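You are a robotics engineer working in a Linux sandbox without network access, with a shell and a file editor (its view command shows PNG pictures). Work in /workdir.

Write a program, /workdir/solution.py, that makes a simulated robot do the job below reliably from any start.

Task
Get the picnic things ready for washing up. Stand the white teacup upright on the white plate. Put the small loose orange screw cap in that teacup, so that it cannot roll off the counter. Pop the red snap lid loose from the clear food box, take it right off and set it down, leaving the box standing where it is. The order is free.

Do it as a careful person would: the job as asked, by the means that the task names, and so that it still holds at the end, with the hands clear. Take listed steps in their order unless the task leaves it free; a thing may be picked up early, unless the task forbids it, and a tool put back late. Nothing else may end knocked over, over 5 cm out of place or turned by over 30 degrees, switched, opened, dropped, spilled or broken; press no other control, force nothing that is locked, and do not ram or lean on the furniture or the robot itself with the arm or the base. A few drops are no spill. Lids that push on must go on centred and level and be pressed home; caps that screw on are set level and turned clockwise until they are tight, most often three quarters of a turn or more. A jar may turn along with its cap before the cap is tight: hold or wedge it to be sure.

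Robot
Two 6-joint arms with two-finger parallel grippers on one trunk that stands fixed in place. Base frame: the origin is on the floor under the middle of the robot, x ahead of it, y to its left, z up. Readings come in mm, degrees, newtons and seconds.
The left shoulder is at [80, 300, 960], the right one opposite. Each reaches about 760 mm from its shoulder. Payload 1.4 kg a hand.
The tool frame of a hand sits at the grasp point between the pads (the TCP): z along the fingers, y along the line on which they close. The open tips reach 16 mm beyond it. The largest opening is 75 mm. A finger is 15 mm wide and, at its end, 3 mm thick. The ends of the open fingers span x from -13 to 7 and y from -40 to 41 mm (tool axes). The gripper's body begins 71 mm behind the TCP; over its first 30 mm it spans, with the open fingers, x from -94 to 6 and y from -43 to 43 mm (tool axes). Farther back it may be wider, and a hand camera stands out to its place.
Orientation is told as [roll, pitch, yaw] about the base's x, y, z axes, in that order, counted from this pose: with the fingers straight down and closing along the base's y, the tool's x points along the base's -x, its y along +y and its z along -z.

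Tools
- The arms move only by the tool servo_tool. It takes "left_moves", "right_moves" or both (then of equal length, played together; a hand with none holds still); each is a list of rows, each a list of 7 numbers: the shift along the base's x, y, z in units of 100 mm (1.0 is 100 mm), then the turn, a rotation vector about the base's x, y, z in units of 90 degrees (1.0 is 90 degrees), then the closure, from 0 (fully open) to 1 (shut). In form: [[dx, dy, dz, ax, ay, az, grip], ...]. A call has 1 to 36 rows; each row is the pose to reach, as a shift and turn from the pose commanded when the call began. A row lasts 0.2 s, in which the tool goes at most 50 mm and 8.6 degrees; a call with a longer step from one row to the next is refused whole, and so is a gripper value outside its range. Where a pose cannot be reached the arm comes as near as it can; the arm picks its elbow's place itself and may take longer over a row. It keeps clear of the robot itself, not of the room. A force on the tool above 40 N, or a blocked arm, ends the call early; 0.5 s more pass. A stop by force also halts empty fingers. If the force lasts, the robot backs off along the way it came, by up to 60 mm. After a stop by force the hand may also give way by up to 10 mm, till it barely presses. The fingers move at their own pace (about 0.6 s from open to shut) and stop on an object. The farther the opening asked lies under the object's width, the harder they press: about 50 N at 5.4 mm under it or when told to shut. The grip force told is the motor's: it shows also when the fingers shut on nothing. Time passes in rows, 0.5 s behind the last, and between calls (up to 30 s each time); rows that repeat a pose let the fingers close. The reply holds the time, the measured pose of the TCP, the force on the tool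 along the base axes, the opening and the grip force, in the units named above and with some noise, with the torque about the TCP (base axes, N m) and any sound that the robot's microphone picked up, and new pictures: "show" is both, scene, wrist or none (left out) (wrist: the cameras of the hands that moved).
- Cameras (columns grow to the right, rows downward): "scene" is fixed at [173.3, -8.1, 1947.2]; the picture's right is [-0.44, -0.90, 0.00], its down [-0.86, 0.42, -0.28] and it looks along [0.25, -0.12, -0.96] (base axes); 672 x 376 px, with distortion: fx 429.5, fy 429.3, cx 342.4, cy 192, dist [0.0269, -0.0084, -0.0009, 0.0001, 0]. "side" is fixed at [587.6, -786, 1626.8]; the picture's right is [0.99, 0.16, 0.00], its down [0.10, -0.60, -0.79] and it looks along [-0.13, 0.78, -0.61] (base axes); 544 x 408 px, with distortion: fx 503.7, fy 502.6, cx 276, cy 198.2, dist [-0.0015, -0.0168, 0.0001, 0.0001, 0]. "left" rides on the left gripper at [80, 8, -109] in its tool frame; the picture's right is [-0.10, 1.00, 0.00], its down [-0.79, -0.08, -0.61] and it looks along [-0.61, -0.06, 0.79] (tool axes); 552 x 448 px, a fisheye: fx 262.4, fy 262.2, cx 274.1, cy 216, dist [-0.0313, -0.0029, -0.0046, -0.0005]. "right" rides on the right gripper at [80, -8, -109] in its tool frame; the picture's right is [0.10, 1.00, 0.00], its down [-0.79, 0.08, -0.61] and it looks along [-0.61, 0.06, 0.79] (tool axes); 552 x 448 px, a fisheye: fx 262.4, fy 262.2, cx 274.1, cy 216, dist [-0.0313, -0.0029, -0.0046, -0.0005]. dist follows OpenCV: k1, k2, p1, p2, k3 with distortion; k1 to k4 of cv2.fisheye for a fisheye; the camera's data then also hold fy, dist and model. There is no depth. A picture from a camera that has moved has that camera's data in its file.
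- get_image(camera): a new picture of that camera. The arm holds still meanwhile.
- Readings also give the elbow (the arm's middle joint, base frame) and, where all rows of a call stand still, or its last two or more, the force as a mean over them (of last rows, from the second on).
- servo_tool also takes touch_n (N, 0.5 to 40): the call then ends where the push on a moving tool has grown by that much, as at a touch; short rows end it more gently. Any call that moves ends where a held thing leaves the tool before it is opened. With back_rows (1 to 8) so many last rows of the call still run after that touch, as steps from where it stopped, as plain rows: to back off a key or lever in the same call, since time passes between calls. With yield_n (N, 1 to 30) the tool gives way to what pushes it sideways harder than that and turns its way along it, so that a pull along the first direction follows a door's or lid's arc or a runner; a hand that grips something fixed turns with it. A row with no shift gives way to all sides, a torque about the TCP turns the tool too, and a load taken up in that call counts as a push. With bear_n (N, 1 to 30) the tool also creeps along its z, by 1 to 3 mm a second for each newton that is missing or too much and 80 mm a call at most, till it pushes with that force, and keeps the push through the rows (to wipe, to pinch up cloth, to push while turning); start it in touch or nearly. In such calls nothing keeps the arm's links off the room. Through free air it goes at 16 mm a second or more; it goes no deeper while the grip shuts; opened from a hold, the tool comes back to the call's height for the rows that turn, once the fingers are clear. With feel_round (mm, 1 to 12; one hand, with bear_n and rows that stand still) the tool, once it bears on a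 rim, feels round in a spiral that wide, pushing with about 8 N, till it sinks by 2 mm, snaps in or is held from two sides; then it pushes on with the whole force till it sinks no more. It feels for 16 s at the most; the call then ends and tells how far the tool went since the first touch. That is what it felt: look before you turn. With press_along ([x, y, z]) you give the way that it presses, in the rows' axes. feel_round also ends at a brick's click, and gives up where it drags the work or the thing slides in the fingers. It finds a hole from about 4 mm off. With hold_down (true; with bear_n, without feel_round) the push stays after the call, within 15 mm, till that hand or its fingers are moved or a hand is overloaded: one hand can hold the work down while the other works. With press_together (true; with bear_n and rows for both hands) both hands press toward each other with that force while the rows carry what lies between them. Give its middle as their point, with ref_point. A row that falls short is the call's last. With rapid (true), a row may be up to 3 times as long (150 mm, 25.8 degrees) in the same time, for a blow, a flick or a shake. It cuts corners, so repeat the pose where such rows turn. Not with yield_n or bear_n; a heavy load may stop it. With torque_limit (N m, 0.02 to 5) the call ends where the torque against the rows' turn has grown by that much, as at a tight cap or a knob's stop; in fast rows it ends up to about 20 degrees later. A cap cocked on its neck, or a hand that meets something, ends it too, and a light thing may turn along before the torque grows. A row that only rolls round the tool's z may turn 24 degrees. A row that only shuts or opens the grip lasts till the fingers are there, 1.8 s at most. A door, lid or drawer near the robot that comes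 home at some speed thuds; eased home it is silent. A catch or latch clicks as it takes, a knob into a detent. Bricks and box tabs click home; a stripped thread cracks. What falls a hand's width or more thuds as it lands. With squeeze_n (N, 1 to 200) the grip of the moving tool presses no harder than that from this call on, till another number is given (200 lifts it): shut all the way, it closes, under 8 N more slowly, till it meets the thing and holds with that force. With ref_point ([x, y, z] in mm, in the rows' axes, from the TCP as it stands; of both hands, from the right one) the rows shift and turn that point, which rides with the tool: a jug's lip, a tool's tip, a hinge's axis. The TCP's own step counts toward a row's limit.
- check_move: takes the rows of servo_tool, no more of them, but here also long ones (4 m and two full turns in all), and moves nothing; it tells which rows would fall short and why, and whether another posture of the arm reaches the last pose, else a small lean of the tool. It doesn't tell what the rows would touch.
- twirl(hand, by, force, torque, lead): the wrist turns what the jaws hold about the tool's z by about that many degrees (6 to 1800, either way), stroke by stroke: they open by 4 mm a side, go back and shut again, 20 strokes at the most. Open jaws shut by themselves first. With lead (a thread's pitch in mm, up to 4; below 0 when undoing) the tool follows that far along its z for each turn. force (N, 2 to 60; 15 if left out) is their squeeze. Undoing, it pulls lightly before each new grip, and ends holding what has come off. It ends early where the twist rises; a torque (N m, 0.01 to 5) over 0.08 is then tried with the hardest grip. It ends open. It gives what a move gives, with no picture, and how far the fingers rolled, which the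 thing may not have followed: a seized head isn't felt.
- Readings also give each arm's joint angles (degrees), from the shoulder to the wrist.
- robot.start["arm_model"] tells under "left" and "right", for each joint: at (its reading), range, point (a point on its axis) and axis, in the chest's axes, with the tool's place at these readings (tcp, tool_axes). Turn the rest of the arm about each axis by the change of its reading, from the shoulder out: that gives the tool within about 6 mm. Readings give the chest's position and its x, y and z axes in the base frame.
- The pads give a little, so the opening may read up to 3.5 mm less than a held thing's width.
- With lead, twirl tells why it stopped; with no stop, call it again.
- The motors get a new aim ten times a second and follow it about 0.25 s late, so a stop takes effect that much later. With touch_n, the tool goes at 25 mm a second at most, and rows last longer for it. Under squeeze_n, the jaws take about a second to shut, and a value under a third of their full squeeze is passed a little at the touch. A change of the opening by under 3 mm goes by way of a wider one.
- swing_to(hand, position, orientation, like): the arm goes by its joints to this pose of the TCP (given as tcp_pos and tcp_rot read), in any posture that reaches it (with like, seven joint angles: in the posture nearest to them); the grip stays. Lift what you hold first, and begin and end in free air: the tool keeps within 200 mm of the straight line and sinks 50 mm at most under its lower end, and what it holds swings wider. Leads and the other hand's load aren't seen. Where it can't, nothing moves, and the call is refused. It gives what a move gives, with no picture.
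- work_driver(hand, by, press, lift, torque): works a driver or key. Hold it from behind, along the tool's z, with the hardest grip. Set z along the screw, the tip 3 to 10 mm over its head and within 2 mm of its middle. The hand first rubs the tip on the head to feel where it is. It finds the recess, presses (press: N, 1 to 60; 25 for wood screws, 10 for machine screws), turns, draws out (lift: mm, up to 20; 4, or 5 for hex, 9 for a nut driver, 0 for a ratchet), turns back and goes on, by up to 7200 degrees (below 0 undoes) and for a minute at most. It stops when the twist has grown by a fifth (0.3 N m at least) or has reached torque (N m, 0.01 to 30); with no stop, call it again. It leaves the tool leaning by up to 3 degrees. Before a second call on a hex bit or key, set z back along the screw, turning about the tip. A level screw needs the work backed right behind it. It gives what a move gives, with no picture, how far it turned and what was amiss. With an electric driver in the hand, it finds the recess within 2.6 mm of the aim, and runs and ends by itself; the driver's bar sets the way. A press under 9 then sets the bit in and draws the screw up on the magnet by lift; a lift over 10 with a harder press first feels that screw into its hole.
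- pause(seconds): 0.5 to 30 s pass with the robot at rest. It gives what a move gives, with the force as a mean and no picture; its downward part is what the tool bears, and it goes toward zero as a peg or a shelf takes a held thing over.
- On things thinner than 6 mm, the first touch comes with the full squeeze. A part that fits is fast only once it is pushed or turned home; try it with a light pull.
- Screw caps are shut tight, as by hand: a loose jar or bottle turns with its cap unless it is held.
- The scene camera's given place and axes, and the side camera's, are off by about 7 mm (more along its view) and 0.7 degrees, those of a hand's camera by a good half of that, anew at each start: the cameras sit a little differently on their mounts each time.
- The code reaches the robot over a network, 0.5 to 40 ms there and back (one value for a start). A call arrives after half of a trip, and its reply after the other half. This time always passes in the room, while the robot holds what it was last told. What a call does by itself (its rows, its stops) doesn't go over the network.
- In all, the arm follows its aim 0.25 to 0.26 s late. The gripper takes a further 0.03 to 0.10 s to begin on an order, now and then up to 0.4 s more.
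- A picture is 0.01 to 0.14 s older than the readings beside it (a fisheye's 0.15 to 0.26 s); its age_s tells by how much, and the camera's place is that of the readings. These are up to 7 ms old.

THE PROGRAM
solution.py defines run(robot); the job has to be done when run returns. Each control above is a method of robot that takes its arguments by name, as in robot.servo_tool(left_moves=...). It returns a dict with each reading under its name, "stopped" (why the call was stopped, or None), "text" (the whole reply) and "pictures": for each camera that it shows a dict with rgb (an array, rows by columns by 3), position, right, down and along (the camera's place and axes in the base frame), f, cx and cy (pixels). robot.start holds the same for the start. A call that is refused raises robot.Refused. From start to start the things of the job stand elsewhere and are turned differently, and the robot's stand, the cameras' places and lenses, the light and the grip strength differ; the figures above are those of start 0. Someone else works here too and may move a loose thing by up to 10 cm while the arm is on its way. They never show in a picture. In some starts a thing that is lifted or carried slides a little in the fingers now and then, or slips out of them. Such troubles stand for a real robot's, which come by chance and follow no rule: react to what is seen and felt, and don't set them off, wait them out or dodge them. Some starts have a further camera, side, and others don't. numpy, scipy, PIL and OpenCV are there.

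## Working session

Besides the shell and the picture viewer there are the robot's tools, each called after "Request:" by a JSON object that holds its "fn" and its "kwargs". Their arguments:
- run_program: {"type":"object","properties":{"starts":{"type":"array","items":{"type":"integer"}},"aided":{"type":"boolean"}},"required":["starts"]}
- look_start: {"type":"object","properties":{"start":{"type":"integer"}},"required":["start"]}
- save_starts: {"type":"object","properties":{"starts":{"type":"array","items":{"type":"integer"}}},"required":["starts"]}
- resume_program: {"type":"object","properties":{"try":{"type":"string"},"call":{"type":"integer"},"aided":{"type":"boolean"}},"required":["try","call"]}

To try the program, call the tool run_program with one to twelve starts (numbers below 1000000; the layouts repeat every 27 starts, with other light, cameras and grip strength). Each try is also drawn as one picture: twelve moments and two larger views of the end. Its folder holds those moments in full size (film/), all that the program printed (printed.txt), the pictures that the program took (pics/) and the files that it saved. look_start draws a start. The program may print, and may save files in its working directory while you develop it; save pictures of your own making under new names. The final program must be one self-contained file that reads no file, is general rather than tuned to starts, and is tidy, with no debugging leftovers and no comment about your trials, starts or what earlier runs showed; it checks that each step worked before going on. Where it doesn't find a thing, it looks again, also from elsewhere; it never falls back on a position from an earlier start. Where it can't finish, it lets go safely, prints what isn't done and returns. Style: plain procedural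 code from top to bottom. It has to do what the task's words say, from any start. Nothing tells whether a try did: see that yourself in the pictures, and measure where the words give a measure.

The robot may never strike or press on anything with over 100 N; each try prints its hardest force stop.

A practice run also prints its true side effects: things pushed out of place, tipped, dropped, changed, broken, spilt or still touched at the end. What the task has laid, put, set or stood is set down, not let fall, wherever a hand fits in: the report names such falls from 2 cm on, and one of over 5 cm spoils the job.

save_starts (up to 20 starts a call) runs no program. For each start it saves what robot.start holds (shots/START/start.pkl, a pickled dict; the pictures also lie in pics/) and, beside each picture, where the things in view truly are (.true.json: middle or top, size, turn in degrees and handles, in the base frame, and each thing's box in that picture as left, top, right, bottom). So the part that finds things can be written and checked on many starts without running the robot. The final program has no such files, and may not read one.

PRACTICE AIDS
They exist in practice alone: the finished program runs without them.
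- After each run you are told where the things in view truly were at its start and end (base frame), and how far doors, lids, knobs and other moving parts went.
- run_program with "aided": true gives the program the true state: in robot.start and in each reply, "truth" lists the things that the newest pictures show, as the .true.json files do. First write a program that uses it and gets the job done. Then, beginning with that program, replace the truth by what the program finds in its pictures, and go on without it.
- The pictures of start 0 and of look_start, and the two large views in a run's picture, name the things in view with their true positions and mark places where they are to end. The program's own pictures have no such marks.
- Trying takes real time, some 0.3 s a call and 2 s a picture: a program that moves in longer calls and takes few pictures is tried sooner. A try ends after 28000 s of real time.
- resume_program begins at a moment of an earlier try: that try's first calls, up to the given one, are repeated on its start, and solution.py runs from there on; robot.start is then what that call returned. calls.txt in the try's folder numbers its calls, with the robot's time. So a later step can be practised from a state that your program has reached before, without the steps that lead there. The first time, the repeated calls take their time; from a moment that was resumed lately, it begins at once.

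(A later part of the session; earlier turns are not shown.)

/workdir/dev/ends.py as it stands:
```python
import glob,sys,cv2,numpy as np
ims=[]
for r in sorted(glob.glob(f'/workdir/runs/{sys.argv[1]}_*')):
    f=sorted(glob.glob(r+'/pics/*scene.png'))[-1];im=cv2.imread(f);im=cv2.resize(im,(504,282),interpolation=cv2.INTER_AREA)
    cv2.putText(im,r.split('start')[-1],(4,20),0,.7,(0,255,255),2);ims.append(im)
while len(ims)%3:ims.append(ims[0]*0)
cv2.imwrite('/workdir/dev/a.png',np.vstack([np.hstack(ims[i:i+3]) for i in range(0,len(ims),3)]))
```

```bash
cd /workdir; sed -n 1060,1543p solution.py
```

```text
    if thing == "cup" and place is None and "plate" in S["places"] and cam is S["overview"]:
        return find_cup_on_plate(cam, S["places"]["plate"])
    if thing in ("cup", "cap") and place is not None and ground_under(place) > COUNTER:
        return find(cam, thing, ground_under(place))
    return place


def seek(thing):
    for cam in views_of(S["places"].get(thing)):
        place = find_in(cam, thing)
        if place is not None:
            S["places"][thing] = place
            return place
    raise RuntimeError(f"the {thing} was not found")


def others_moved(above, thing):
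    """Whether any other thing shows at a new place from above. One that the arm hides keeps its place."""
    moved = False
    for other, before in S["places"].items():
        if other != thing and not (other in ("box", "lid") and S["box_open"]):
            place = find_in(above, other)
            if place is not None and 18 < gap(place, before) < 130:
                S["places"][other], moved = place, True
    return moved


def still_there(hand, thing, reach=10):
    """Look at a thing from near by, and note its place. Tells whether all was where expected."""
    cam, above, before = look(hand), look_from_above(), S["places"][thing]
    quiet = not others_moved(above, thing)
    if thing == "box":
        seated = np.r_[before + [0, 0, LID_SEAT, 0], 0, 0]
        S["riding"], share = fit_outline(cam, "lid", seated, reach, STANDING if S["latched"] else ASKEW)
        place = box_under(S["riding"])
    else:
        place, share = fit_outline(cam, thing, before, reach)
    if share > 0.35 and gap(place, before) < reach:
        S["places"][thing] = place
        return quiet
    for view in (cam, above):
        place = find_in(view, thing)
        if place is not None and gap(place, before) < 160:
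            S["places"][thing] = place
            return False
    raise RuntimeError(f"the {thing} is no longer where it was")


def check_hold(hand, thing):
    if opening(hand) < LEAST_HOLD[thing]:
        S["load"].pop(hand, None)
        raise RuntimeError(f"the {thing} is not between the fingers")


# ---------------------------------------------------------------- the cap

def take_cap(hand):
    for _ in range(4):
        planned = S["places"]["cap"]
        plan = plan_cap_grip(hand, planned)
        if plan is None:
            raise RuntimeError("no room to grip the cap")
        _, above, grip, width = plan
        S["closure"][hand] = 1 - width / FULL_OPENING
        go_over(hand, above)
        if not still_there(hand, "cap"):
            continue
        straight(hand, shifted(grip, (S["places"]["cap"] - planned)[:3] + 16 * UP - 4 * grip[1][:, 2]))
        if still_there(hand, "cap"):
            break
        straight(hand, above)
    else:
        raise RuntimeError("the cap does not stay put")
    grip = shifted(grip, (S["places"]["cap"] - planned)[:3])
    straight(hand, grip, speed=8)
    settle(hand, grip, 2, tries=2)
    set_fingers(hand, 0, squeeze_n=25)
    check_hold(hand, "cap")
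    keep_hold(hand, "cap", S["places"]["cap"])
    straight(hand, shifted(grip, 18 * UP))
    check_hold(hand, "cap")


def pass_cap(giver, taker):
    """Move the cap to where the other hand can take it."""
    for spot in meeting_spots("cap", 55)[:60:3]:
        setting = plan_cap_grip(giver, spot)
        if setting and plan_cap_grip(taker, spot):
            break
    else:
        raise RuntimeError("no place for the cap that both hands reach")
    take_cap(giver)
    _, above, grip, width = setting
    travel(giver, joints_for(giver, shifted(grip, 20 * UP)))
    check_hold(giver, "cap")
    look(giver)
    down = pose_with(S["load"][giver].mean(0), spot[:3] + CAP_HEIGHT / 2 * UP, grip[1])
    straight(giver, down, speed=8)
    let_go(giver, width)
    S["places"]["cap"] = spot
    straight(giver, above)


def put_cap_in_cup():
    seek("plate")
    cup, cap = seek("cup"), seek("cap")
    if gap(cap, cup) < CUP_RADIUS + 25 and cap_in_cup(S["overview"], cup):
        return
    usual_grip = pose_with(CAP_GRIP, 10 * UP, attitude(0, 30))
    load = (shape_of("cap")[::4] - usual_grip[0]) @ usual_grip[1]
    grips = {hand: plan_cap_grip(hand, cap) for hand in HANDS}
    drops = {hand: (plan_cap_release(hand, cup, load) or [np.inf])[0] for hand in HANDS}
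    hand = min(HANDS, key=lambda h: drops[h] + (0 if grips[h] else 6))
    if drops[hand] == np.inf or not any(grips.values()):
        raise RuntimeError("the cap or the cup is out of reach")
    if grips[hand] is None:
        pass_cap(OTHER[hand], hand)
    take_cap(hand)
    for _ in range(4):
        planned = S["places"]["cup"]
        plan = plan_cap_release(hand, planned, S["load"][hand])
        if plan is None:
            raise RuntimeError("the cup is out of reach")
        travel(hand, joints_for(hand, shifted(plan[1], 12 * UP)))
        check_hold(hand, "cap")
        if not still_there(hand, "cup"):
            continue
        above = shifted(plan[1], (S["places"]["cup"] - planned)[:3])
        straight(hand, above)
        settle(hand, above)
        if still_there(hand, "cup", 6):
            break
    else:
        raise RuntimeError("the cup does not stay put")
    above, within = (shifted(pose, (S["places"]["cup"] - planned)[:3]) for pose in plan[1:])
    straight(hand, within, speed=10)
    settle(hand, within, 2, tries=1)
    check_hold(hand, "cap")
    let_go(hand, opening(hand) + 8)
    straight(hand, above, shifted(above, 12 * UP))
    S["done"]["cap"] = cap_in_cup(look(hand), S["places"]["cup"])


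# ---------------------------------------------------------------- the cup

def carry(hand, goal):
    """Take what the hand holds level to this pose, on an arc about the arm's base."""
    start = true_pose(hand)
    ends = [(azimuth_to(hand, p[0]), gap(p[0], ARM_BASE[hand]), p[0][2]) for p in (start, goal)]
    change = turn_between(start[1], goal[1])
    way = [(np.r_[ARM_BASE[hand][:2], z] + out * heading(azimuth), turn(s * change) @ start[1])
           for s, (azimuth, out, z) in zip(np.linspace(0, 1, 9)[1:], np.linspace(*ends, 9)[1:])]
    straight(hand, *way, speed=30)


def take_cup(goal):
    """Pinch the cup's wall so that it can be set down at the goal. Tells the hand, its tilt and side."""
    for _ in range(4):
        plan = plan_cup_move(S["places"]["cup"], goal)
        if plan[0] == np.inf:
            raise RuntimeError("the cup or its goal is out of reach")
        _, hand, azimuth, tilt, side = plan
        S["closure"][hand] = 1 - CUP_OPEN / FULL_OPENING
        go_over(hand, shifted(cup_grip(S["places"]["cup"], azimuth, tilt, side), 55 * UP))
        if still_there(hand, "cup"):
            straight(hand, shifted(cup_grip(S["places"]["cup"], azimuth, tilt, side), 37 * UP))
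            if still_there(hand, "cup"):
                break
    else:
        raise RuntimeError("the cup does not stay put")
    grip = cup_grip(S["places"]["cup"], azimuth, tilt, side)
    straight(hand, grip, speed=10)
    settle(hand, grip, 2, tries=2)
    set_fingers(hand, 0, squeeze_n=200)
    check_hold(hand, "cup")
    keep_hold(hand, "cup", S["places"]["cup"])
    lifted = shifted(grip, CUP_LIFT * UP)
    straight(hand, lifted, speed=10)
    settle(hand, lifted, 5, tries=1)
    check_hold(hand, "cup")
    return hand, tilt, side


def cup_sag(hand):
    """How far the held cup has slid down in the pinch."""
    cam, (place, rot) = look(hand), true_pose(hand)
    foot = place + rot @ S["load"][hand][:12].mean(0)
    fits = [fit_outline(cam, "cup", np.r_[foot - sag * UP, 0, 0, 0], 8, HANGING) for sag in (0, 9, 18)]
    cup, share = max(fits, key=lambda fit: fit[1])
    return max(foot[2] - cup[2], 0) if share > 0.35 else 0


def move_cup(spot=None):
    """Stand the cup on the plate, or at a spot of the counter."""
    def goal():
        return S["places"]["plate"] + [0, 0, PLATE_FLOOR, 0] if spot is None else spot
    hand, tilt, side = take_cup(goal())
    sag = cup_sag(hand)
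    if sag > 9 and S["tries"]["cup"] < 3:
        thing, place, pose = S["taken"][hand]
        S["taken"][hand] = thing, place, shifted(pose, (sag - 3) * UP)
        raise RuntimeError("the cup has slid down in the fingers")
    for _ in range(4):
        cost, azimuth, place = plan_cup_setting(hand, goal(), tilt, side)
        if cost == np.inf:
            raise RuntimeError("the plate is out of reach with this grip")
        down = shifted(cup_grip(place, azimuth, tilt, side), sag * UP)
        carry(hand, shifted(down, (COUNTER + CUP_LIFT - place[2]) * UP))
        check_hold(hand, "cup")
        if spot is not None or still_there(hand, "plate", 12):
            break
    else:
        raise RuntimeError("the plate does not stay put")
    straight(hand, shifted(down, 10 * UP), shifted(down, -(6 + sag / 3) * UP), speed=7)
    let_go(hand, CUP_OPEN)
    S["places"]["cup"] = place
    straight(hand, shifted(down, 48 * UP))


def put_cup_on_plate():
    plate, cup = seek("plate"), seek("cup")
    if cup_stands_on_plate():
        S["done"]["cup"] = True
    elif plan_cup_move(cup, plate + [0, 0, PLATE_FLOOR, 0])[0] < 76 or S["cup_passed"]:
        move_cup()
    else:
        S["cup_passed"] = True
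        move_cup(meeting_spots("cup", 72)[0])


def cup_stands_on_plate():
    return gap(S["places"]["cup"], S["places"]["plate"]) < 38


# ---------------------------------------------------------------- the lid

def tips_of(pose):
    return pose[0] + pose[1] @ FINGERTIP


def lever(hand, pivot):
    """Rock the hand a step upright about its fingertips, steering these toward the pivot."""
    mend = np.clip([0.3, 0.3, 0.6] * (pivot - tips_of(true_pose(hand))), -2.5, [2.5, 2.5, 1.5])
    tips = tips_of(S["aim"][hand]) + mend
    tips[2] = max(tips[2], tips_of(S["read"][hand])[2] - 12)
    rocked = pose_with(FINGERTIP, tips, S["aim"][hand][1] @ about(1, -2))
    return send(hand, [forward(hand, np.clip(inverse(hand, rocked), *JOINT_STOPS))] * 2)


def lever_lid(hand):
    """The fingertips hold the box by its wall while the fingers' edges lever the lid's end up."""
    set_fingers(hand, LEAST_HOLD["box"] - 3, squeeze_n=6)
    check_hold(hand, "box")
    # The box tapers away from the fingers; with no more than this left to close they cannot shoot it out.
    narrowest = opening(hand) - 6
    set_fingers(hand, narrowest, squeeze_n=25)
    # The box's end is let rise a little. After the pop the lid has to go higher, or it snaps on again.
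    start, steps_loose = tips_of(true_pose(hand)), 0
    for _ in range(14):
        high = steps_loose > 0 and tips_of(true_pose(hand))[2] > start[2] + 5.5
        if high or steps_loose == 4 or opening(hand) < narrowest + 1:
            break
        steps_loose += not S["latched"]
        if not lever(hand, start + (2.5 if S["latched"] else 6) * UP):
            break


def pop_lid(hand):
    S["closure"][hand] = 0
    for _ in range(4):
        go_over(hand, box_approach(S["places"]["box"])[0])
        if still_there(hand, "box", 15):
            break
    else:
        raise RuntimeError("the box does not stay put")
    way = box_approach(S["places"]["box"])
    try:
        for stage, speed in enumerate((15, 12, 8, 4), 1):
            straight(hand, way[stage], speed=speed)
            if stage > 2:
                settle(hand, way[stage], 1.5, tries=2)
            if stage == 2:
                look(hand)
        follow(hand, [read_joints(hand)])
        lever_lid(hand)
    finally:
        let_go(hand, FULL_OPENING)
        straight(hand, *way[stage - 1::-1], speed=12)
    still_there(hand, "box", 15)
    if S["latched"]:
        raise RuntimeError("the lid is still on fast")


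def face_lid(hand):
    """See from the front how the loose lid rides on the box: level, or askew with one end on the rim."""
    S["closure"][hand] = 1 - LID_OPEN / FULL_OPENING
    for _ in range(4):
        go_over(hand, shifted(lid_pinch(S["places"]["box"] + [0, 0, LID_SEAT, 0], 85, 70), 35 * UP))
        if still_there(hand, "box", 15):
            return S["riding"] if abs(S["riding"][4:]).max() > 1.6 else S["riding"][:4]
    raise RuntimeError("the box does not stay put")


def reach_for_rim(hand, lid, depth):
    """Bring the open fingers round the lid's rim, guided by pictures. Tells the lid's place."""
    first = lid
    for stand_off, speed in ((18, 15), (4, 8), (0, 4), (0, 4)):
        pose = lid_pinch(lid, depth + stand_off)
        straight(hand, pose, speed=speed)
        if not stand_off:
            settle(hand, pose, 0.8)
        cam = look(hand)
        lid, share = fit_outline(cam, "lid", lid, 7, ASKEW if len(lid) > 4 else RAISED)
        miss = (true_pose(hand)[0] - lid_pinch(lid, depth)[0]) @ about(2, box_axis(lid) - 90)
        if share < 0.5 or gap(lid, first) > 9 or abs(lid[3] - first[3]) > 6:
            raise RuntimeError("the lid is no longer where it was")
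        if abs(miss[0]) < 1 and abs(miss[2]) < 2.5:
            break
    return lid, cam


def take_lid(hand):
    """Pinch the loose lid's rim and lift it clear of the box. Tells where the lid was."""
    lid, depth, box_lifts = face_lid(hand), PINCH_DEPTH, 0
    for _ in range(5):
        lid, cam = reach_for_rim(hand, lid, depth)
        box = S["places"]["box"] = box_under(lid)
        standing, grip = box_foot_height(cam, box), true_pose(hand)
        for squeeze in (8, 30):
            set_fingers(hand, 0, squeeze_n=squeeze)
        if S["latched"]:
            raise RuntimeError("the lid snapped on again")
        if opening(hand) < LEAST_HOLD["lid"]:
            depth -= 1.4
        else:
            keep_hold(hand, "lid", lid)
            straight(hand, shifted(grip, LID_LIFT * UP), speed=6)
            settle(hand, shifted(grip, LID_LIFT * UP), 4, tries=2)
            risen = box_foot_height(look(hand), box) - standing
            check_hold(hand, "lid")
            if risen < 7:
                return lid[:4]
            box_lifts += 1
            if box_lifts == 2:
                S["latched"] = True
                raise RuntimeError("the box comes up with the lid")
            straight(hand, grip, speed=5)
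            depth += 1.4
        let_go(hand, LID_OPEN)
        straight(hand, lid_pinch(lid, depth + 22), speed=8)
        lid = face_lid(hand)
    raise RuntimeError("the fingers get no hold on the lid alone")


def set_lid_down(hand, spot):
    down = lid_setting(spot)
    ahead, lifted = heading(box_axis(spot) - 90), true_pose(hand)
    straight(hand, shifted(lifted, (down[0] - lifted[0]) @ ahead * ahead), shifted(down, 28 * UP))
    check_hold(hand, "lid")
    look(hand)
    straight(hand, down, speed=6)
    let_go(hand, 26)
    S["places"]["lid"] = spot + [0, 0, LID_FLAPS, 0]
    straight(hand, shifted(down, -22 * ahead), shifted(down, -22 * ahead + 50 * UP), speed=10)


def lid_lies_clear():
    return room_to("box", S["places"]["box"], at_place(shape_of("lid"), S["places"]["lid"])).min() > -8


def take_lid_off():
    hand = "right"
    if S["box_open"]:
        seek("lid")
        if not lid_lies_clear():
            raise RuntimeError("the lid lies against the box")
        S["done"]["lid"] = True
        return
    seek("box")
    plan_lid_setting(S["places"]["box"])
    if S["latched"]:
        pop_lid(hand)
    lid = take_lid(hand)
    S["box_open"] = True
    set_lid_down(hand, plan_lid_setting(lid))


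# ---------------------------------------------------------------- the whole job

def survey():
    """With the arms out of the way, see from above where things are and what is done."""
    for hand in HANDS:
        park(hand)
    cam = S["overview"] = look_from_above()
    places, done, seen = S["places"], S["done"], set()
    if not S["latched"]:
        lid = find_in(cam, "box")
        lid_back_on = lid is not None and gap(lid, places["box"]) < LID_WIDTH / 2
        S["box_open"] = not lid_back_on and (S["box_open"] or open_box_showing(cam, places["box"]))
    for thing in ("plate", "cup", "cap", "lid" if S["box_open"] else "box"):
        place = find_in(cam, thing)
        if place is not None:
            places[thing] = place
            seen.add(thing)
    done["cup"] = {"cup", "plate"} <= seen and cup_stands_on_plate()
    if "cup" in seen and cap_in_cup(cam, places["cup"]):
        done["cap"] = True
        places.pop("cap", None)
    elif "cap" in seen:
        done["cap"] = False
    if "lid" in seen:
        done["lid"] = lid_lies_clear()
    elif not S["box_open"]:
        places.pop("lid", None)


def back_off(hand):
    """Leave the things by the way that has the most room."""
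    pose = true_pose(hand)
    cloud = hand_points(pose, opening(hand))
    if room(cloud) < 25 or headroom(cloud) < CUP_HEIGHT + 10:
        back = -heading(bearing(pose[1][:, 2]))
        ways = [[shifted(pose, out * back + up * UP), shifted(pose, out * back + 70 * UP)]
                for out, up in ((0, 30), (20, 30), (45, 2))]
        straight(hand, *max(ways, key=lambda way: sum(
            min(room(hand_points(p, opening(hand))) - 4, 0) for p in between(pose, way[0], 5) + between(*way, 5))))


def put_back(hand):
    """Set what the hand holds down where it was taken."""
    if hand in S["load"] and opening(hand) > LEAST_HOLD["cup"]:
        thing, place, pose = S["taken"][hand]
        if gap(pose[0], true_pose(hand)[0]) > 15:
            if thing == "cup":
                carry(hand, shifted(pose, CUP_LIFT * UP))
            else:
                travel(hand, joints_for(hand, shifted(pose, LID_LIFT * UP)))
        straight(hand, shifted(pose, -2 * UP), speed=7)
        if thing == "lid":
            S["box_open"] = False
        else:
            S["places"][thing] = place


def loosen(hand):
    if S["closure"][hand] == 1 or S["reply"][hand + "_finger_force"] > 2:
        let_go(hand, min(FULL_OPENING, opening(hand) + 20))


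def attempt(step, *arguments):
    """Tells whether a step ran through."""
    try:
        step(*arguments)
    except Exception as trouble:
        print(f"Trouble: {trouble}.")
        return False
    return True


JOBS = {"cap": (put_cap_in_cup, "the cap is not in the teacup"),
        "cup": (put_cup_on_plate, "the teacup does not stand on the plate"),
        "lid": (take_lid_off, "the lid is not off the box and set down")}
TRIES_IN_A_ROW, MOST_TRIES = 3, 6


def run(robot):
    begin(robot)
    tries = dict.fromkeys(JOBS, 0)
    S.update(tries=tries, done=dict.fromkeys(JOBS, False), box_open=False, cup_passed=False)
    attempt(survey)
    while True:
        left = [job for job in JOBS if not S["done"][job] and tries[job] < MOST_TRIES]
        if not left:
            break
        job = min(left, key=lambda job: tries[job] // TRIES_IN_A_ROW)
        tries[job] += 1
        if not attempt(JOBS[job][0]):
            for hand in HANDS:
                for step in (put_back, loosen, back_off):
                    attempt(step, hand)
        attempt(survey)
    for job, (_, lack) in JOBS.items():
        if not S["done"][job]:
            print(f"Not done: {lack}.")
```

```bash
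cd /workdir; python3 - <<'E'
from PIL import Image
d='runs/056_start141/pics/'
n=['029_scene','032_scene','039_scene','048_scene','038_left','062_left']
ims=[Image.open(d+x+'.png').convert('RGB') for x in n]
W=Image.new('RGB',(1344,376*2+448))
for i in range(4): W.paste(ims[i],((i%2)*672,(i//2)*376))
W.paste(ims[4],(0,752)); W.paste(ims[5],(672,752))
W.save('dev/a.png')
E
ls runs/056_start141; sed -n 25,70p runs/056_start141/calls.txt | cut -c1-170
```

```text
calls.txt
film
film.png
pics
printed.txt
solution.py
25 43.5 s get_image
26 44.0 s get_image
27 46.0 s servo_tool
28 48.9 s servo_tool
29 50.3 s servo_tool
30 53.5 s servo_tool
31 53.5 s get_image
32 53.9 s get_image
33 57.0 s servo_tool
34 59.0 s servo_tool
35 60.3 s servo_tool
36 62.7 s servo_tool
37 67.3 s servo_tool
38 68.7 s servo_tool
39 68.7 s get_image
40 75.0 s servo_tool
41 76.3 s servo_tool
42 76.4 s get_image
43 76.7 s get_image
44 78.6 s servo_tool
45 78.6 s get_image
46 79.0 s get_image
47 80.8 s servo_tool
48 83.7 s servo_tool
49 85.1 s servo_tool
50 88.2 s servo_tool
51 88.2 s get_image
52 88.6 s get_image
53 89.9 s servo_tool
54 90.9 s servo_tool
55 91.8 s servo_tool
56 91.9 s get_image
57 92.2 s get_image
58 95.6 s servo_tool
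59 96.9 s servo_tool
60 99.5 s servo_tool
61 99.5 s get_image
62 103.1 s servo_tool
63 103.2 s get_image
64 108.5 s servo_tool
65 111.7 s servo_tool
66 111.7 s get_image
67 111.9 s get_image
68 113.2 s servo_tool
69 113.3 s get_image
70 113.5 s get_image
```

View /workdir/dev/a.png

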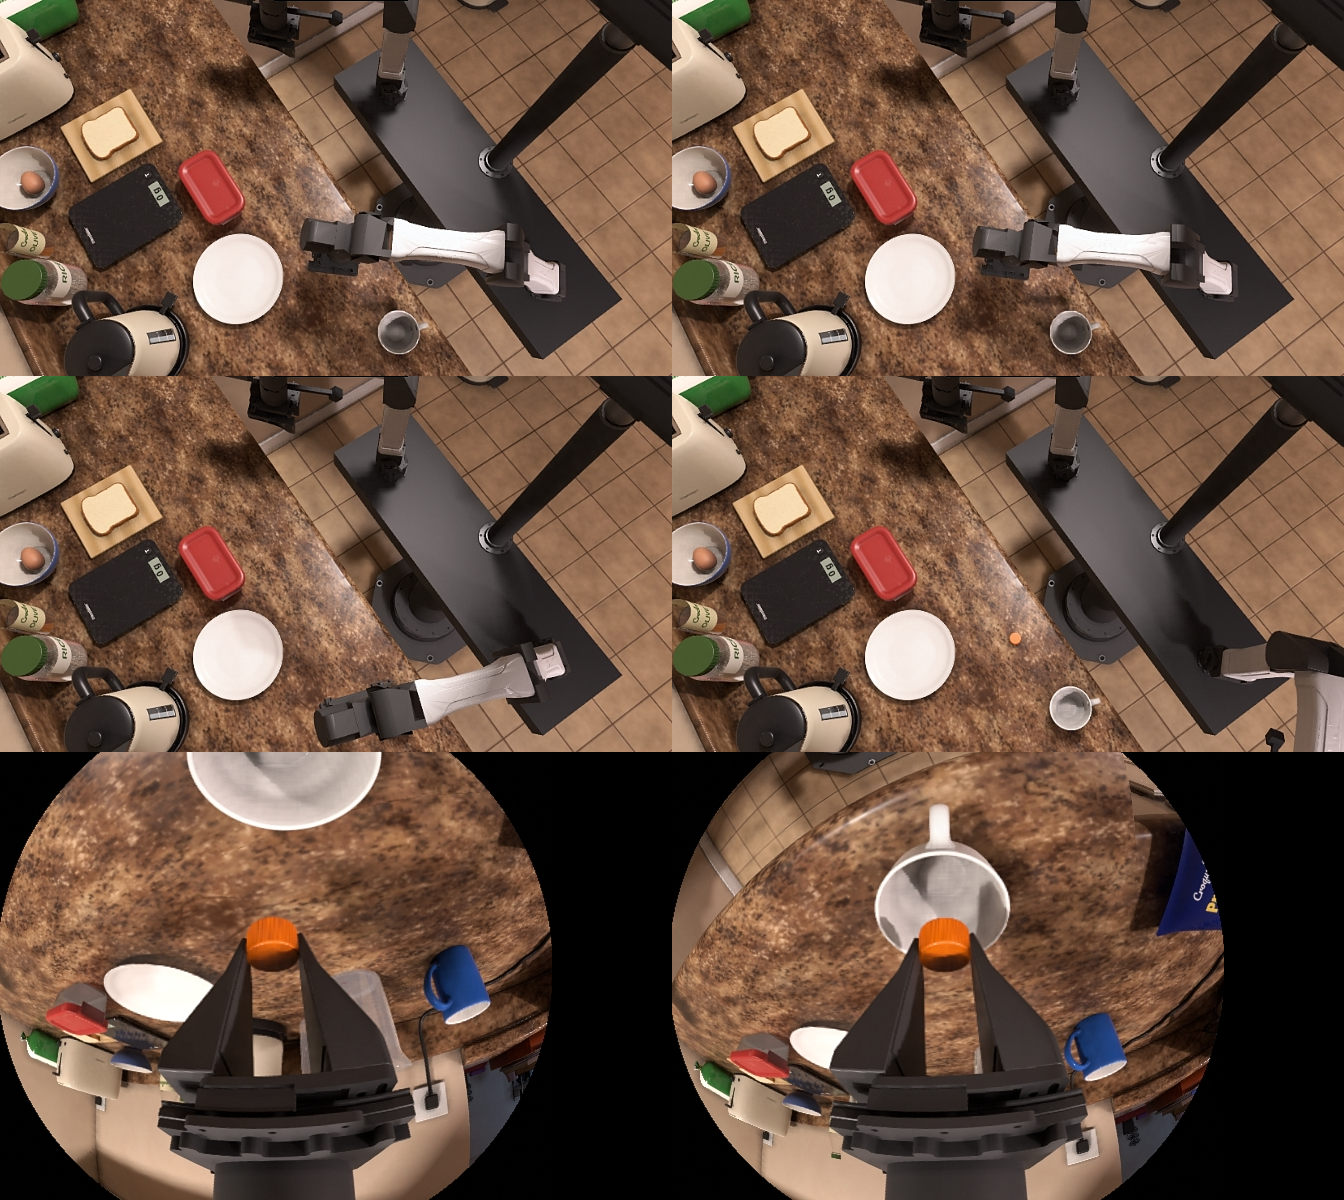

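```bash
cd /workdir; python3 - <<'E'
from PIL import Image
d='runs/056_start141/pics/'
n=['000_scene','004_scene','008_scene','011_scene']
ims=[Image.open(d+x+'.png').convert('RGB') for x in n]
W=Image.new('RGB',(1344,376*2))
for i in range(4): W.paste(ims[i],((i%2)*672,(i//2)*376))
W.save('dev/a.png')
E
```

```text
(no output)
```

View /workdir/dev/a.png

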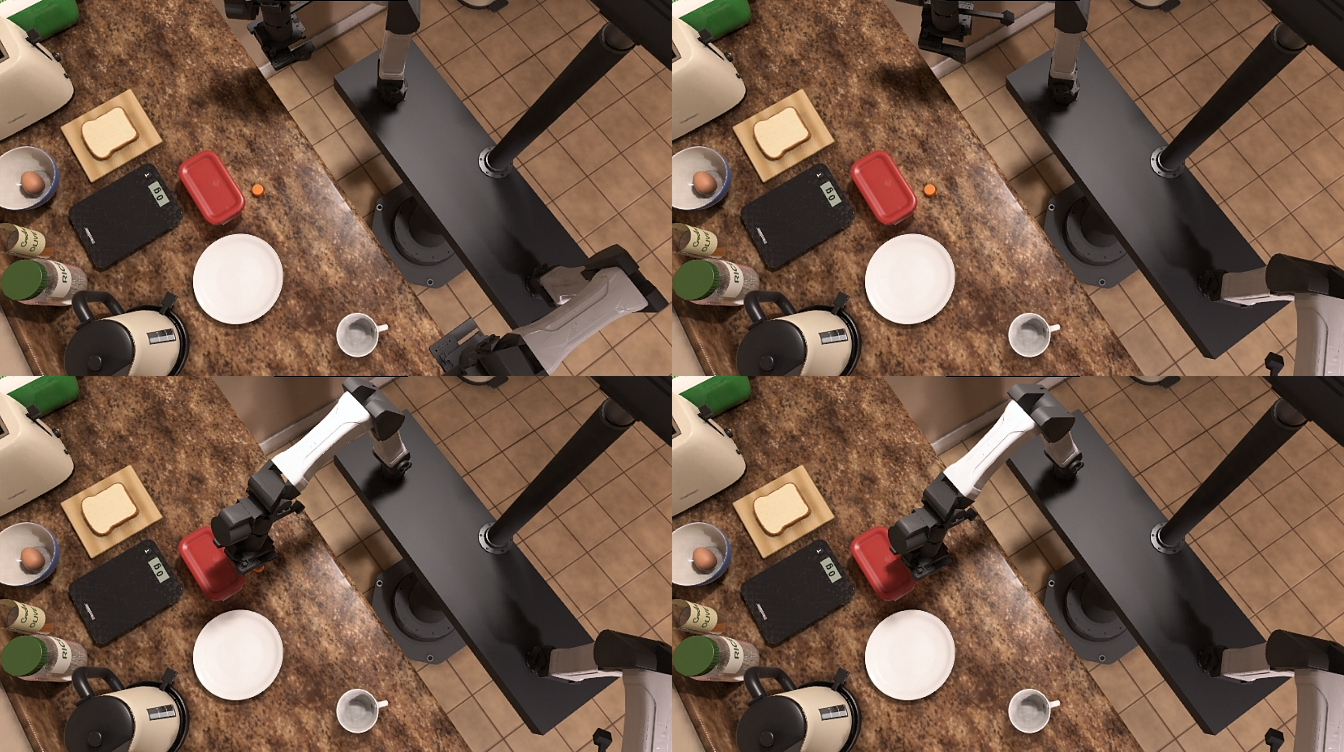

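Request:
{"fn": "run_program", "kwargs": {"starts": [144,145,146,147,148,149,150,151,152,153,154,155]}}

```text
start 144: the program ran to its end; ended at 181 s after 114 calls; force stops 0; side effects: none; picture: runs/057_start144/film.png
truly, at the start (base frame, mm): teacup middle [517.0, 234.0, 945.0], turned 60.0 degrees; side plate middle [620.0, -10.0, 924.0], turned -90.0 degrees; orange bottle cap middle [491.0, -219.0, 922.0], turned -141.0 degrees; food box middle [580.0, -250.0, 944.0], turned -90.0 degrees; blue snack bag middle [482.0, 606.0, 940.0], turned 166.0 degrees; lid middle [580.0, -250.0, 973.0], turned -90.0 degrees; towel drawer middle [629.0, 399.0, 783.0], slid to -0.0 (shut 0.0, open 450.0)
truly, at the end (base frame, mm): teacup middle [625.0, -3.0, 951.0], turned 33.0 degrees; side plate middle [620.0, -10.0, 924.0], turned -90.0 degrees; orange bottle cap middle [616.0, -12.0, 935.0], turned -115.0 degrees; food box middle [579.0, -244.0, 944.0], turned -88.0 degrees; blue snack bag middle [482.0, 606.0, 940.0], turned 166.0 degrees; lid middle [463.0, -251.0, 927.0], turned -86.0 degrees
truly, parts that move: towel drawer slides from 0 (shut) to 450 (open) mm: -0 at the start, -0 to -0 on the way, -0 at the end; kitchen scale tare button slides from 0 (shut) to 2 (open) mm: -0 at the start, -0 to -0 on the way, -0 at the end; kettle switch turns from 0 (shut) to 14 (open) degrees: 0 at the start, 0 to 0 on the way, 0 at the end; kettle lid turns from 0 (shut) to 82 (open) degrees: -0 at the start, -0 to -0 on the way, -0 at the end; toaster cancel button slides from 0 (shut) to 2 (open) mm: -0 at the start, -0 to -0 on the way, -0 at the end; toaster browning dial turns from 0 (shut) to 250 (open) degrees: 100 at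 the start, 100 to 100 on the way, 100 at the end

start 145: the program ran to its end; ended at 176 s after 113 calls; force stops 0; side effects: none; picture: runs/057_start145/film.png
truly, at the start (base frame, mm): teacup middle [535.0, 225.0, 945.0], turned 12.0 degrees; side plate middle [620.0, -10.0, 924.0], turned -90.0 degrees; orange bottle cap middle [483.0, -238.0, 922.0], turned 53.0 degrees; food box middle [580.0, -250.0, 944.0], turned -90.0 degrees; blue snack bag middle [482.0, 606.0, 940.0], turned 166.0 degrees; lid middle [580.0, -250.0, 973.0], turned -90.0 degrees; towel drawer middle [629.0, 399.0, 783.0], slid to -0.0 (shut 0.0, open 450.0)
truly, at the end (base frame, mm): teacup middle [628.0, -18.0, 951.0], turned -28.0 degrees; side plate middle [620.0, -10.0, 924.0], turned -90.0 degrees; orange bottle cap middle [619.0, -16.0, 935.0], turned 84.0 degrees; food box middle [584.0, -245.0, 944.0], turned -90.0 degrees; blue snack bag middle [482.0, 606.0, 940.0], turned 166.0 degrees; lid middle [470.0, -240.0, 927.0], turned -89.0 degrees
truly, parts that move: towel drawer slides from 0 (shut) to 450 (open) mm: -0 at the start, -0 to -0 on the way, -0 at the end; kitchen scale tare button slides from 0 (shut) to 2 (open) mm: -0 at the start, -0 to -0 on the way, -0 at the end; kettle switch turns from 0 (shut) to 14 (open) degrees: 0 at the start, 0 to 0 on the way, 0 at the end; kettle lid turns from 0 (shut) to 82 (open) degrees: -0 at the start, -0 to -0 on the way, -0 at the end; toaster cancel button slides from 0 (shut) to 2 (open) mm: -0 at the start, -0 to -0 on the way, -0 at the end; toaster browning dial turns from 0 (shut) to 250 (open) degrees: 100 at the start, 100 to 100 on the way, 100 at the end

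start 146: the program ran to its end; ended at 145 s after 92 calls; force stops 0; side effects: none; picture: runs/057_start146/film.png
truly, at the start (base frame, mm): teacup middle [561.0, 267.0, 945.0], turned -157.0 degrees; side plate middle [620.0, 90.0, 924.0], turned -90.0 degrees; orange bottle cap middle [469.0, -92.0, 922.0], turned 110.0 degrees; food box middle [580.0, -150.0, 944.0], turned -90.0 degrees
truly, at the end (base frame, mm): teacup middle [611.0, 85.0, 951.0], turned -158.0 degrees; side plate middle [620.0, 90.0, 924.0], turned -90.0 degrees; orange bottle cap middle [623.0, 89.0, 935.0], turned 149.0 degrees; food box middle [581.0, -147.0, 944.0], turned -92.0 degrees; blue snack bag middle [482.0, 706.0, 940.0], turned 166.0 degrees; lid middle [458.0, -141.0, 927.0], turned -90.0 degrees
truly, parts that move: towel drawer slides from 0 (shut) to 450 (open) mm: -0 at the start, -0 to -0 on the way, -0 at the end; kettle switch turns from 0 (shut) to 14 (open) degrees: 0 at the start, 0 to 0 on the way, 0 at the end; kitchen scale tare button slides from 0 (shut) to 2 (open) mm: -0 at the start, -0 to -0 on the way, -0 at the end; kettle lid turns from 0 (shut) to 82 (open) degrees: -0 at the start, -0 to -0 on the way, -0 at the end; toaster cancel button slides from 0 (shut) to 2 (open) mm: -0 at the start, -0 to -0 on the way, -0 at the end; toaster browning dial turns from 0 (shut) to 250 (open) degrees: 100 at the start, 100 to 100 on the way, 100 at the end

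start 147: the program ran to its end; ended at 151 s after 97 calls; force stops 0; side effects: none; picture: runs/057_start147/film.png
truly, at the start (base frame, mm): teacup middle [526.0, 207.0, 945.0], turned 51.0 degrees; side plate middle [614.0, -55.0, 924.0], turned -90.0 degrees; orange bottle cap middle [481.0, -97.0, 922.0], turned -9.0 degrees; food box middle [580.0, -250.0, 944.0], turned -90.0 degrees; blue snack bag middle [482.0, 606.0, 940.0], turned 166.0 degrees; lid middle [580.0, -250.0, 973.0], turned -90.0 degrees; towel drawer middle [629.0, 399.0, 783.0], slid to -0.0 (shut 0.0, open 450.0)
truly, at the end (base frame, mm): teacup middle [622.0, -56.0, 951.0], turned 4.0 degrees; side plate middle [614.0, -55.0, 924.0], turned -90.0 degrees; orange bottle cap middle [606.0, -52.0, 935.0], turned -26.0 degrees; food box middle [580.0, -247.0, 944.0], turned -92.0 degrees; blue snack bag middle [482.0, 606.0, 940.0], turned 166.0 degrees; lid middle [471.0, -200.0, 927.0], turned -92.0 degrees
truly, parts that move: towel drawer slides from 0 (shut) to 450 (open) mm: -0 at the start, -0 to -0 on the way, -0 at the end; kettle switch turns from 0 (shut) to 14 (open) degrees: 0 at the start, 0 to 0 on the way, 0 at the end; kettle lid turns from 0 (shut) to 82 (open) degrees: -0 at the start, -0 to -0 on the way, -0 at the end; kitchen scale tare button slides from 0 (shut) to 2 (open) mm: -0 at the start, -0 to -0 on the way, -0 at the end; toaster browning dial turns from 0 (shut) to 250 (open) degrees: 100 at the start, 100 to 100 on the way, 100 at the end; toaster cancel button slides from 0 (shut) to 2 (open) mm: -0 at the start, -0 to -0 on the way, -0 at the end

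start 148: the program ran to its end; ended at 147 s after 95 calls; force stops 0; side effects: none; picture: runs/057_start148/film.png
truly, at the start (base frame, mm): teacup middle [511.0, 342.0, 945.0], turned 141.0 degrees; side plate middle [620.0, 90.0, 924.0], turned -90.0 degrees; orange bottle cap middle [447.0, -127.0, 922.0], turned -9.0 degrees; food box middle [580.0, -150.0, 944.0], turned -90.0 degrees; blue snack bag middle [482.0, 706.0, 940.0], turned 166.0 degrees
truly, at the end (base frame, mm): teacup middle [612.0, 99.0, 951.0], turned 94.0 degrees; side plate middle [620.0, 90.0, 924.0], turned -90.0 degrees; orange bottle cap middle [610.0, 90.0, 935.0], turned 8.0 degrees; food box middle [582.0, -147.0, 944.0], turned -89.0 degrees; blue snack bag middle [482.0, 706.0, 940.0], turned 166.0 degrees; lid middle [463.0, -147.0, 927.0], turned -89.0 degrees
truly, parts that move: kettle switch turns from 0 (shut) to 14 (open) degrees: 0 at the start, 0 to 0 on the way, 0 at the end; kitchen scale tare button slides from 0 (shut) to 2 (open) mm: -0 at the start, -0 to -0 on the way, -0 at the end; kettle lid turns from 0 (shut) to 82 (open) degrees: -0 at the start, -0 to -0 on the way, -0 at the end; toaster browning dial turns from 0 (shut) to 250 (open) degrees: 100 at the start, 100 to 100 on the way, 100 at the end; toaster cancel button slides from 0 (shut) to 2 (open) mm: -0 at the start, -0 to -0 on the way, -0 at the end

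start 149: the program ran to its end; ended at 151 s after 97 calls; force stops 0; side effects: none; picture: runs/057_start149/film.png
truly, at the start (base frame, mm): teacup middle [524.0, 295.0, 945.0], turned -22.0 degrees; side plate middle [551.0, 77.0, 924.0], turned 91.0 degrees; orange bottle cap middle [466.0, -118.0, 922.0], turned 89.0 degrees; food box middle [580.0, -200.0, 944.0], turned -90.0 degrees; blue snack bag middle [482.0, 656.0, 940.0], turned 166.0 degrees; towel drawer middle [629.0, 449.0, 783.0], slid to -0.0 (shut 0.0, open 450.0); lid middle [580.0, -200.0, 973.0], turned -90.0 degrees
truly, at the end (base frame, mm): teacup middle [553.0, 63.0, 951.0], turned -71.0 degrees; side plate middle [551.0, 77.0, 924.0], turned 91.0 degrees; orange bottle cap middle [543.0, 78.0, 935.0], turned 79.0 degrees; food box middle [580.0, -194.0, 944.0], turned -91.0 degrees; blue snack bag middle [482.0, 656.0, 940.0], turned 166.0 degrees; lid middle [461.0, -178.0, 927.0], turned -91.0 degrees
truly, parts that move: towel drawer slides from 0 (shut) to 450 (open) mm: -0 at the start, -0 to -0 on the way, -0 at the end; kettle switch turns from 0 (shut) to 14 (open) degrees: 0 at the start, 0 to 0 on the way, 0 at the end; kettle lid turns from 0 (shut) to 82 (open) degrees: -0 at the start, -0 to -0 on the way, -0 at the end; kitchen scale tare button slides from 0 (shut) to 2 (open) mm: -0 at the start, -0 to -0 on the way, -0 at the end; toaster browning dial turns from 0 (shut) to 250 (open) degrees: 100 at the start, 100 to 100 on the way, 100 at the end; toaster cancel button slides from 0 (shut) to 2 (open) mm: -0 at the start, -0 to -0 on the way, -0 at the end

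start 150: the program ran to its end; ended at 154 s after 101 calls; force stops 0; side effects: none; picture: runs/057_start150/film.png
truly, at the start (base frame, mm): teacup middle [483.0, 258.0, 945.0], turned -30.0 degrees; side plate middle [620.0, 40.0, 924.0], turned -90.0 degrees; orange bottle cap middle [481.0, 2.0, 922.0], turned 142.0 degrees; food box middle [580.0, -200.0, 944.0], turned -90.0 degrees; blue snack bag middle [482.0, 656.0, 940.0], turned 166.0 degrees; lid middle [580.0, -200.0, 973.0], turned -90.0 degrees; towel drawer middle [629.0, 449.0, 783.0], slid to -0.0 (shut 0.0, open 450.0)
truly, at the end (base frame, mm): teacup middle [626.0, 38.0, 951.0], turned -33.0 degrees; side plate middle [620.0, 40.0, 924.0], turned -90.0 degrees; orange bottle cap middle [610.0, 47.0, 935.0], turned 173.0 degrees; food box middle [579.0, -196.0, 944.0], turned -93.0 degrees; blue snack bag middle [482.0, 656.0, 940.0], turned 166.0 degrees; lid middle [468.0, -169.0, 927.0], turned -91.0 degrees
truly, parts that move: towel drawer slides from 0 (shut) to 450 (open) mm: -0 at the start, -0 to -0 on the way, -0 at the end; kettle switch turns from 0 (shut) to 14 (open) degrees: 0 at the start, 0 to 0 on the way, 0 at the end; kitchen scale tare button slides from 0 (shut) to 2 (open) mm: -0 at the start, -0 to -0 on the way, -0 at the end; kettle lid turns from 0 (shut) to 82 (open) degrees: -0 at the start, -0 to -0 on the way, -0 at the end; toaster cancel button slides from 0 (shut) to 2 (open) mm: -0 at the start, -0 to -0 on the way, -0 at the end; toaster browning dial turns from 0 (shut) to 250 (open) degrees: 100 at the start, 100 to 100 on the way, 100 at the end

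start 151: the program ran to its end; ended at 195 s after 130 calls; force stops 0; side effects: none; picture: runs/057_start151/film.png
truly, at the start (base frame, mm): teacup middle [464.0, 68.0, 945.0], turned -178.0 degrees; side plate middle [620.0, -110.0, 924.0], turned -90.0 degrees; orange bottle cap middle [467.0, -342.0, 922.0], turned 17.0 degrees; food box middle [580.0, -350.0, 944.0], turned -90.0 degrees; blue snack bag middle [482.0, 506.0, 940.0], turned 166.0 degrees; lid middle [580.0, -350.0, 973.0], turned -90.0 degrees; towel drawer middle [629.0, 299.0, 783.0], slid to -0.0 (shut 0.0, open 450.0)
truly, at the end (base frame, mm): teacup middle [610.0, -103.0, 951.0], turned 134.0 degrees; side plate middle [620.0, -110.0, 924.0], turned -90.0 degrees; orange bottle cap middle [626.0, -115.0, 935.0], turned 12.0 degrees; food box middle [584.0, -337.0, 944.0], turned -96.0 degrees; blue snack bag middle [482.0, 506.0, 940.0], turned 166.0 degrees; lid middle [473.0, -327.0, 927.0], turned -94.0 degrees
truly, parts that move: towel drawer slides from 0 (shut) to 450 (open) mm: -0 at the start, -0 to -0 on the way, -0 at the end; kitchen scale tare button slides from 0 (shut) to 2 (open) mm: -0 at the start, -0 to -0 on the way, -0 at the end; kettle switch turns from 0 (shut) to 14 (open) degrees: 0 at the start, 0 to 0 on the way, 0 at the end; kettle lid turns from 0 (shut) to 82 (open) degrees: -0 at the start, -0 to -0 on the way, -0 at the end; toaster browning dial turns from 0 (shut) to 250 (open) degrees: 100 at the start, 100 to 100 on the way, 100 at the end; toaster cancel button slides from 0 (shut) to 2 (open) mm: -0 at the start, -0 to -0 on the way, -0 at the end
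Trouble: the lid is still on fast.

start 152: the program ran to its end; ended at 149 s after 99 calls; force stops 0; side effects: none; picture: runs/057_start152/film.png
truly, at the start (base frame, mm): teacup middle [490.0, 219.0, 945.0], turned 107.0 degrees; side plate middle [648.0, -44.0, 924.0], turned 84.0 degrees; orange bottle cap middle [496.0, -9.0, 922.0], turned 143.0 degrees; food box middle [580.0, -250.0, 944.0], turned -90.0 degrees; blue snack bag middle [482.0, 606.0, 940.0], turned 166.0 degrees; lid middle [580.0, -250.0, 973.0], turned -90.0 degrees; towel drawer middle [629.0, 399.0, 783.0], slid to -0.0 (shut 0.0, open 450.0)
truly, at the end (base frame, mm): teacup middle [646.0, -36.0, 951.0], turned 87.0 degrees; side plate middle [648.0, -44.0, 924.0], turned 84.0 degrees; orange bottle cap middle [639.0, -47.0, 935.0], turned 147.0 degrees; food box middle [580.0, -249.0, 944.0], turned -90.0 degrees; blue snack bag middle [482.0, 606.0, 940.0], turned 166.0 degrees; lid middle [469.0, -290.0, 927.0], turned -89.0 degrees
truly, parts that move: towel drawer slides from 0 (shut) to 450 (open) mm: -0 at the start, -0 to -0 on the way, -0 at the end; kettle switch turns from 0 (shut) to 14 (open) degrees: 0 at the start, 0 to 0 on the way, 0 at the end; kettle lid turns from 0 (shut) to 82 (open) degrees: -0 at the start, -0 to -0 on the way, -0 at the end; kitchen scale tare button slides from 0 (shut) to 2 (open) mm: -0 at the start, -0 to -0 on the way, -0 at the end; toaster cancel button slides from 0 (shut) to 2 (open) mm: -0 at the start, -0 to -0 on the way, -0 at the end; toaster browning dial turns from 0 (shut) to 250 (open) degrees: 100 at the start, 100 to 100 on the way, 100 at the end

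start 153: the program ran to its end; ended at 170 s after 112 calls; force stops 0; side effects: none; picture: runs/057_start153/film.png
truly, at the start (base frame, mm): teacup middle [598.0, 205.0, 945.0], turned -32.0 degrees; side plate middle [620.0, -10.0, 924.0], turned -90.0 degrees; orange bottle cap middle [453.0, -63.0, 922.0], turned 89.0 degrees; food box middle [580.0, -250.0, 944.0], turned -90.0 degrees; blue snack bag middle [482.0, 606.0, 940.0], turned 166.0 degrees; lid middle [580.0, -250.0, 973.0], turned -90.0 degrees; towel drawer middle [629.0, 399.0, 783.0], slid to -0.0 (shut 0.0, open 450.0)
truly, at the end (base frame, mm): teacup middle [637.0, -12.0, 951.0], turned -22.0 degrees; side plate middle [620.0, -10.0, 924.0], turned -90.0 degrees; orange bottle cap middle [631.0, -8.0, 935.0], turned 131.0 degrees; food box middle [584.0, -245.0, 944.0], turned -90.0 degrees; blue snack bag middle [482.0, 606.0, 940.0], turned 166.0 degrees; lid middle [471.0, -295.0, 927.0], turned -89.0 degrees
truly, parts that move: towel drawer slides from 0 (shut) to 450 (open) mm: -0 at the start, -0 to -0 on the way, -0 at the end; kettle switch turns from 0 (shut) to 14 (open) degrees: 0 at the start, 0 to 0 on the way, 0 at the end; kitchen scale tare button slides from 0 (shut) to 2 (open) mm: -0 at the start, -0 to -0 on the way, -0 at the end; kettle lid turns from 0 (shut) to 82 (open) degrees: -0 at the start, -0 to -0 on the way, -0 at the end; toaster cancel button slides from 0 (shut) to 2 (open) mm: -0 at the start, -0 to -0 on the way, -0 at the end; toaster browning dial turns from 0 (shut) to 250 (open) degrees: 100 at the start, 100 to 100 on the way, 100 at the end

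start 154: the program ran to its end; ended at 152 s after 97 calls; force stops 0; side effects: none; picture: runs/057_start154/film.png
truly, at the start (base frame, mm): teacup middle [528.0, 245.0, 945.0], turned -118.0 degrees; side plate middle [640.0, -56.0, 924.0], turned 180.0 degrees; orange bottle cap middle [454.0, -73.0, 922.0], turned 60.0 degrees; food box middle [580.0, -250.0, 944.0], turned -90.0 degrees; blue snack bag middle [482.0, 606.0, 940.0], turned 166.0 degrees; lid middle [580.0, -250.0, 973.0], turned -90.0 degrees; towel drawer middle [629.0, 399.0, 783.0], slid to -0.0 (shut 0.0, open 450.0)
truly, at the end (base frame, mm): teacup middle [638.0, -66.0, 951.0], turned -111.0 degrees; side plate middle [640.0, -56.0, 924.0], turned 180.0 degrees; orange bottle cap middle [637.0, -53.0, 935.0], turned 102.0 degrees; food box middle [582.0, -245.0, 944.0], turned -90.0 degrees; blue snack bag middle [482.0, 606.0, 940.0], turned 166.0 degrees; lid middle [473.0, -254.0, 927.0], turned -88.0 degrees
truly, parts that move: towel drawer slides from 0 (shut) to 450 (open) mm: -0 at the start, -0 to -0 on the way, -0 at the end; kettle switch turns from 0 (shut) to 14 (open) degrees: 0 at the start, 0 to 0 on the way, 0 at the end; kettle lid turns from 0 (shut) to 82 (open) degrees: -0 at the start, -0 to -0 on the way, -0 at the end; kitchen scale tare button slides from 0 (shut) to 2 (open) mm: -0 at the start, -0 to -0 on the way, -0 at the end; toaster browning dial turns from 0 (shut) to 250 (open) degrees: 100 at the start, 100 to 100 on the way, 100 at the end; toaster cancel button slides from 0 (shut) to 2 (open) mm: -0 at the start, -0 to -0 on the way, -0 at the end

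start 155: the program ran to its end; ended at 156 s after 102 calls; force stops 0; side effects: none; picture: runs/057_start155/film.png
truly, at the start (base frame, mm): teacup middle [491.0, 318.0, 945.0], turned 85.0 degrees; side plate middle [620.0, 40.0, 924.0], turned -90.0 degrees; orange bottle cap middle [451.0, -77.0, 922.0], turned -147.0 degrees; food box middle [580.0, -200.0, 944.0], turned -90.0 degrees; blue snack bag middle [482.0, 656.0, 940.0], turned 166.0 degrees; lid middle [580.0, -200.0, 973.0], turned -90.0 degrees
truly, at the end (base frame, mm): teacup middle [626.0, 43.0, 951.0], turned 39.0 degrees; side plate middle [620.0, 40.0, 924.0], turned -90.0 degrees; orange bottle cap middle [612.0, 40.0, 935.0], turned -149.0 degrees; food box middle [583.0, -198.0, 944.0], turned -88.0 degrees; blue snack bag middle [482.0, 656.0, 940.0], turned 166.0 degrees; lid middle [459.0, -167.0, 927.0], turned -88.0 degrees
truly, parts that move: kettle switch turns from 0 (shut) to 14 (open) degrees: 0 at the start, 0 to 0 on the way, 0 at the end; kitchen scale tare button slides from 0 (shut) to 2 (open) mm: -0 at the start, -0 to -0 on the way, -0 at the end; kettle lid turns from 0 (shut) to 82 (open) degrees: -0 at the start, -0 to -0 on the way, -0 at the end; towel drawer slides from 0 (shut) to 450 (open) mm: -0 at the start, -0 to -0 on the way, -0 at the end; toaster browning dial turns from 0 (shut) to 250 (open) degrees: 100 at the start, 100 to 100 on the way, 100 at the end; toaster cancel button slides from 0 (shut) to 2 (open) mm: -0 at the start, -0 to -0 on the way, -0 at the end
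```

```bash
cd /workdir; python3 dev/ends.py 057
```

```text
(no output)
```

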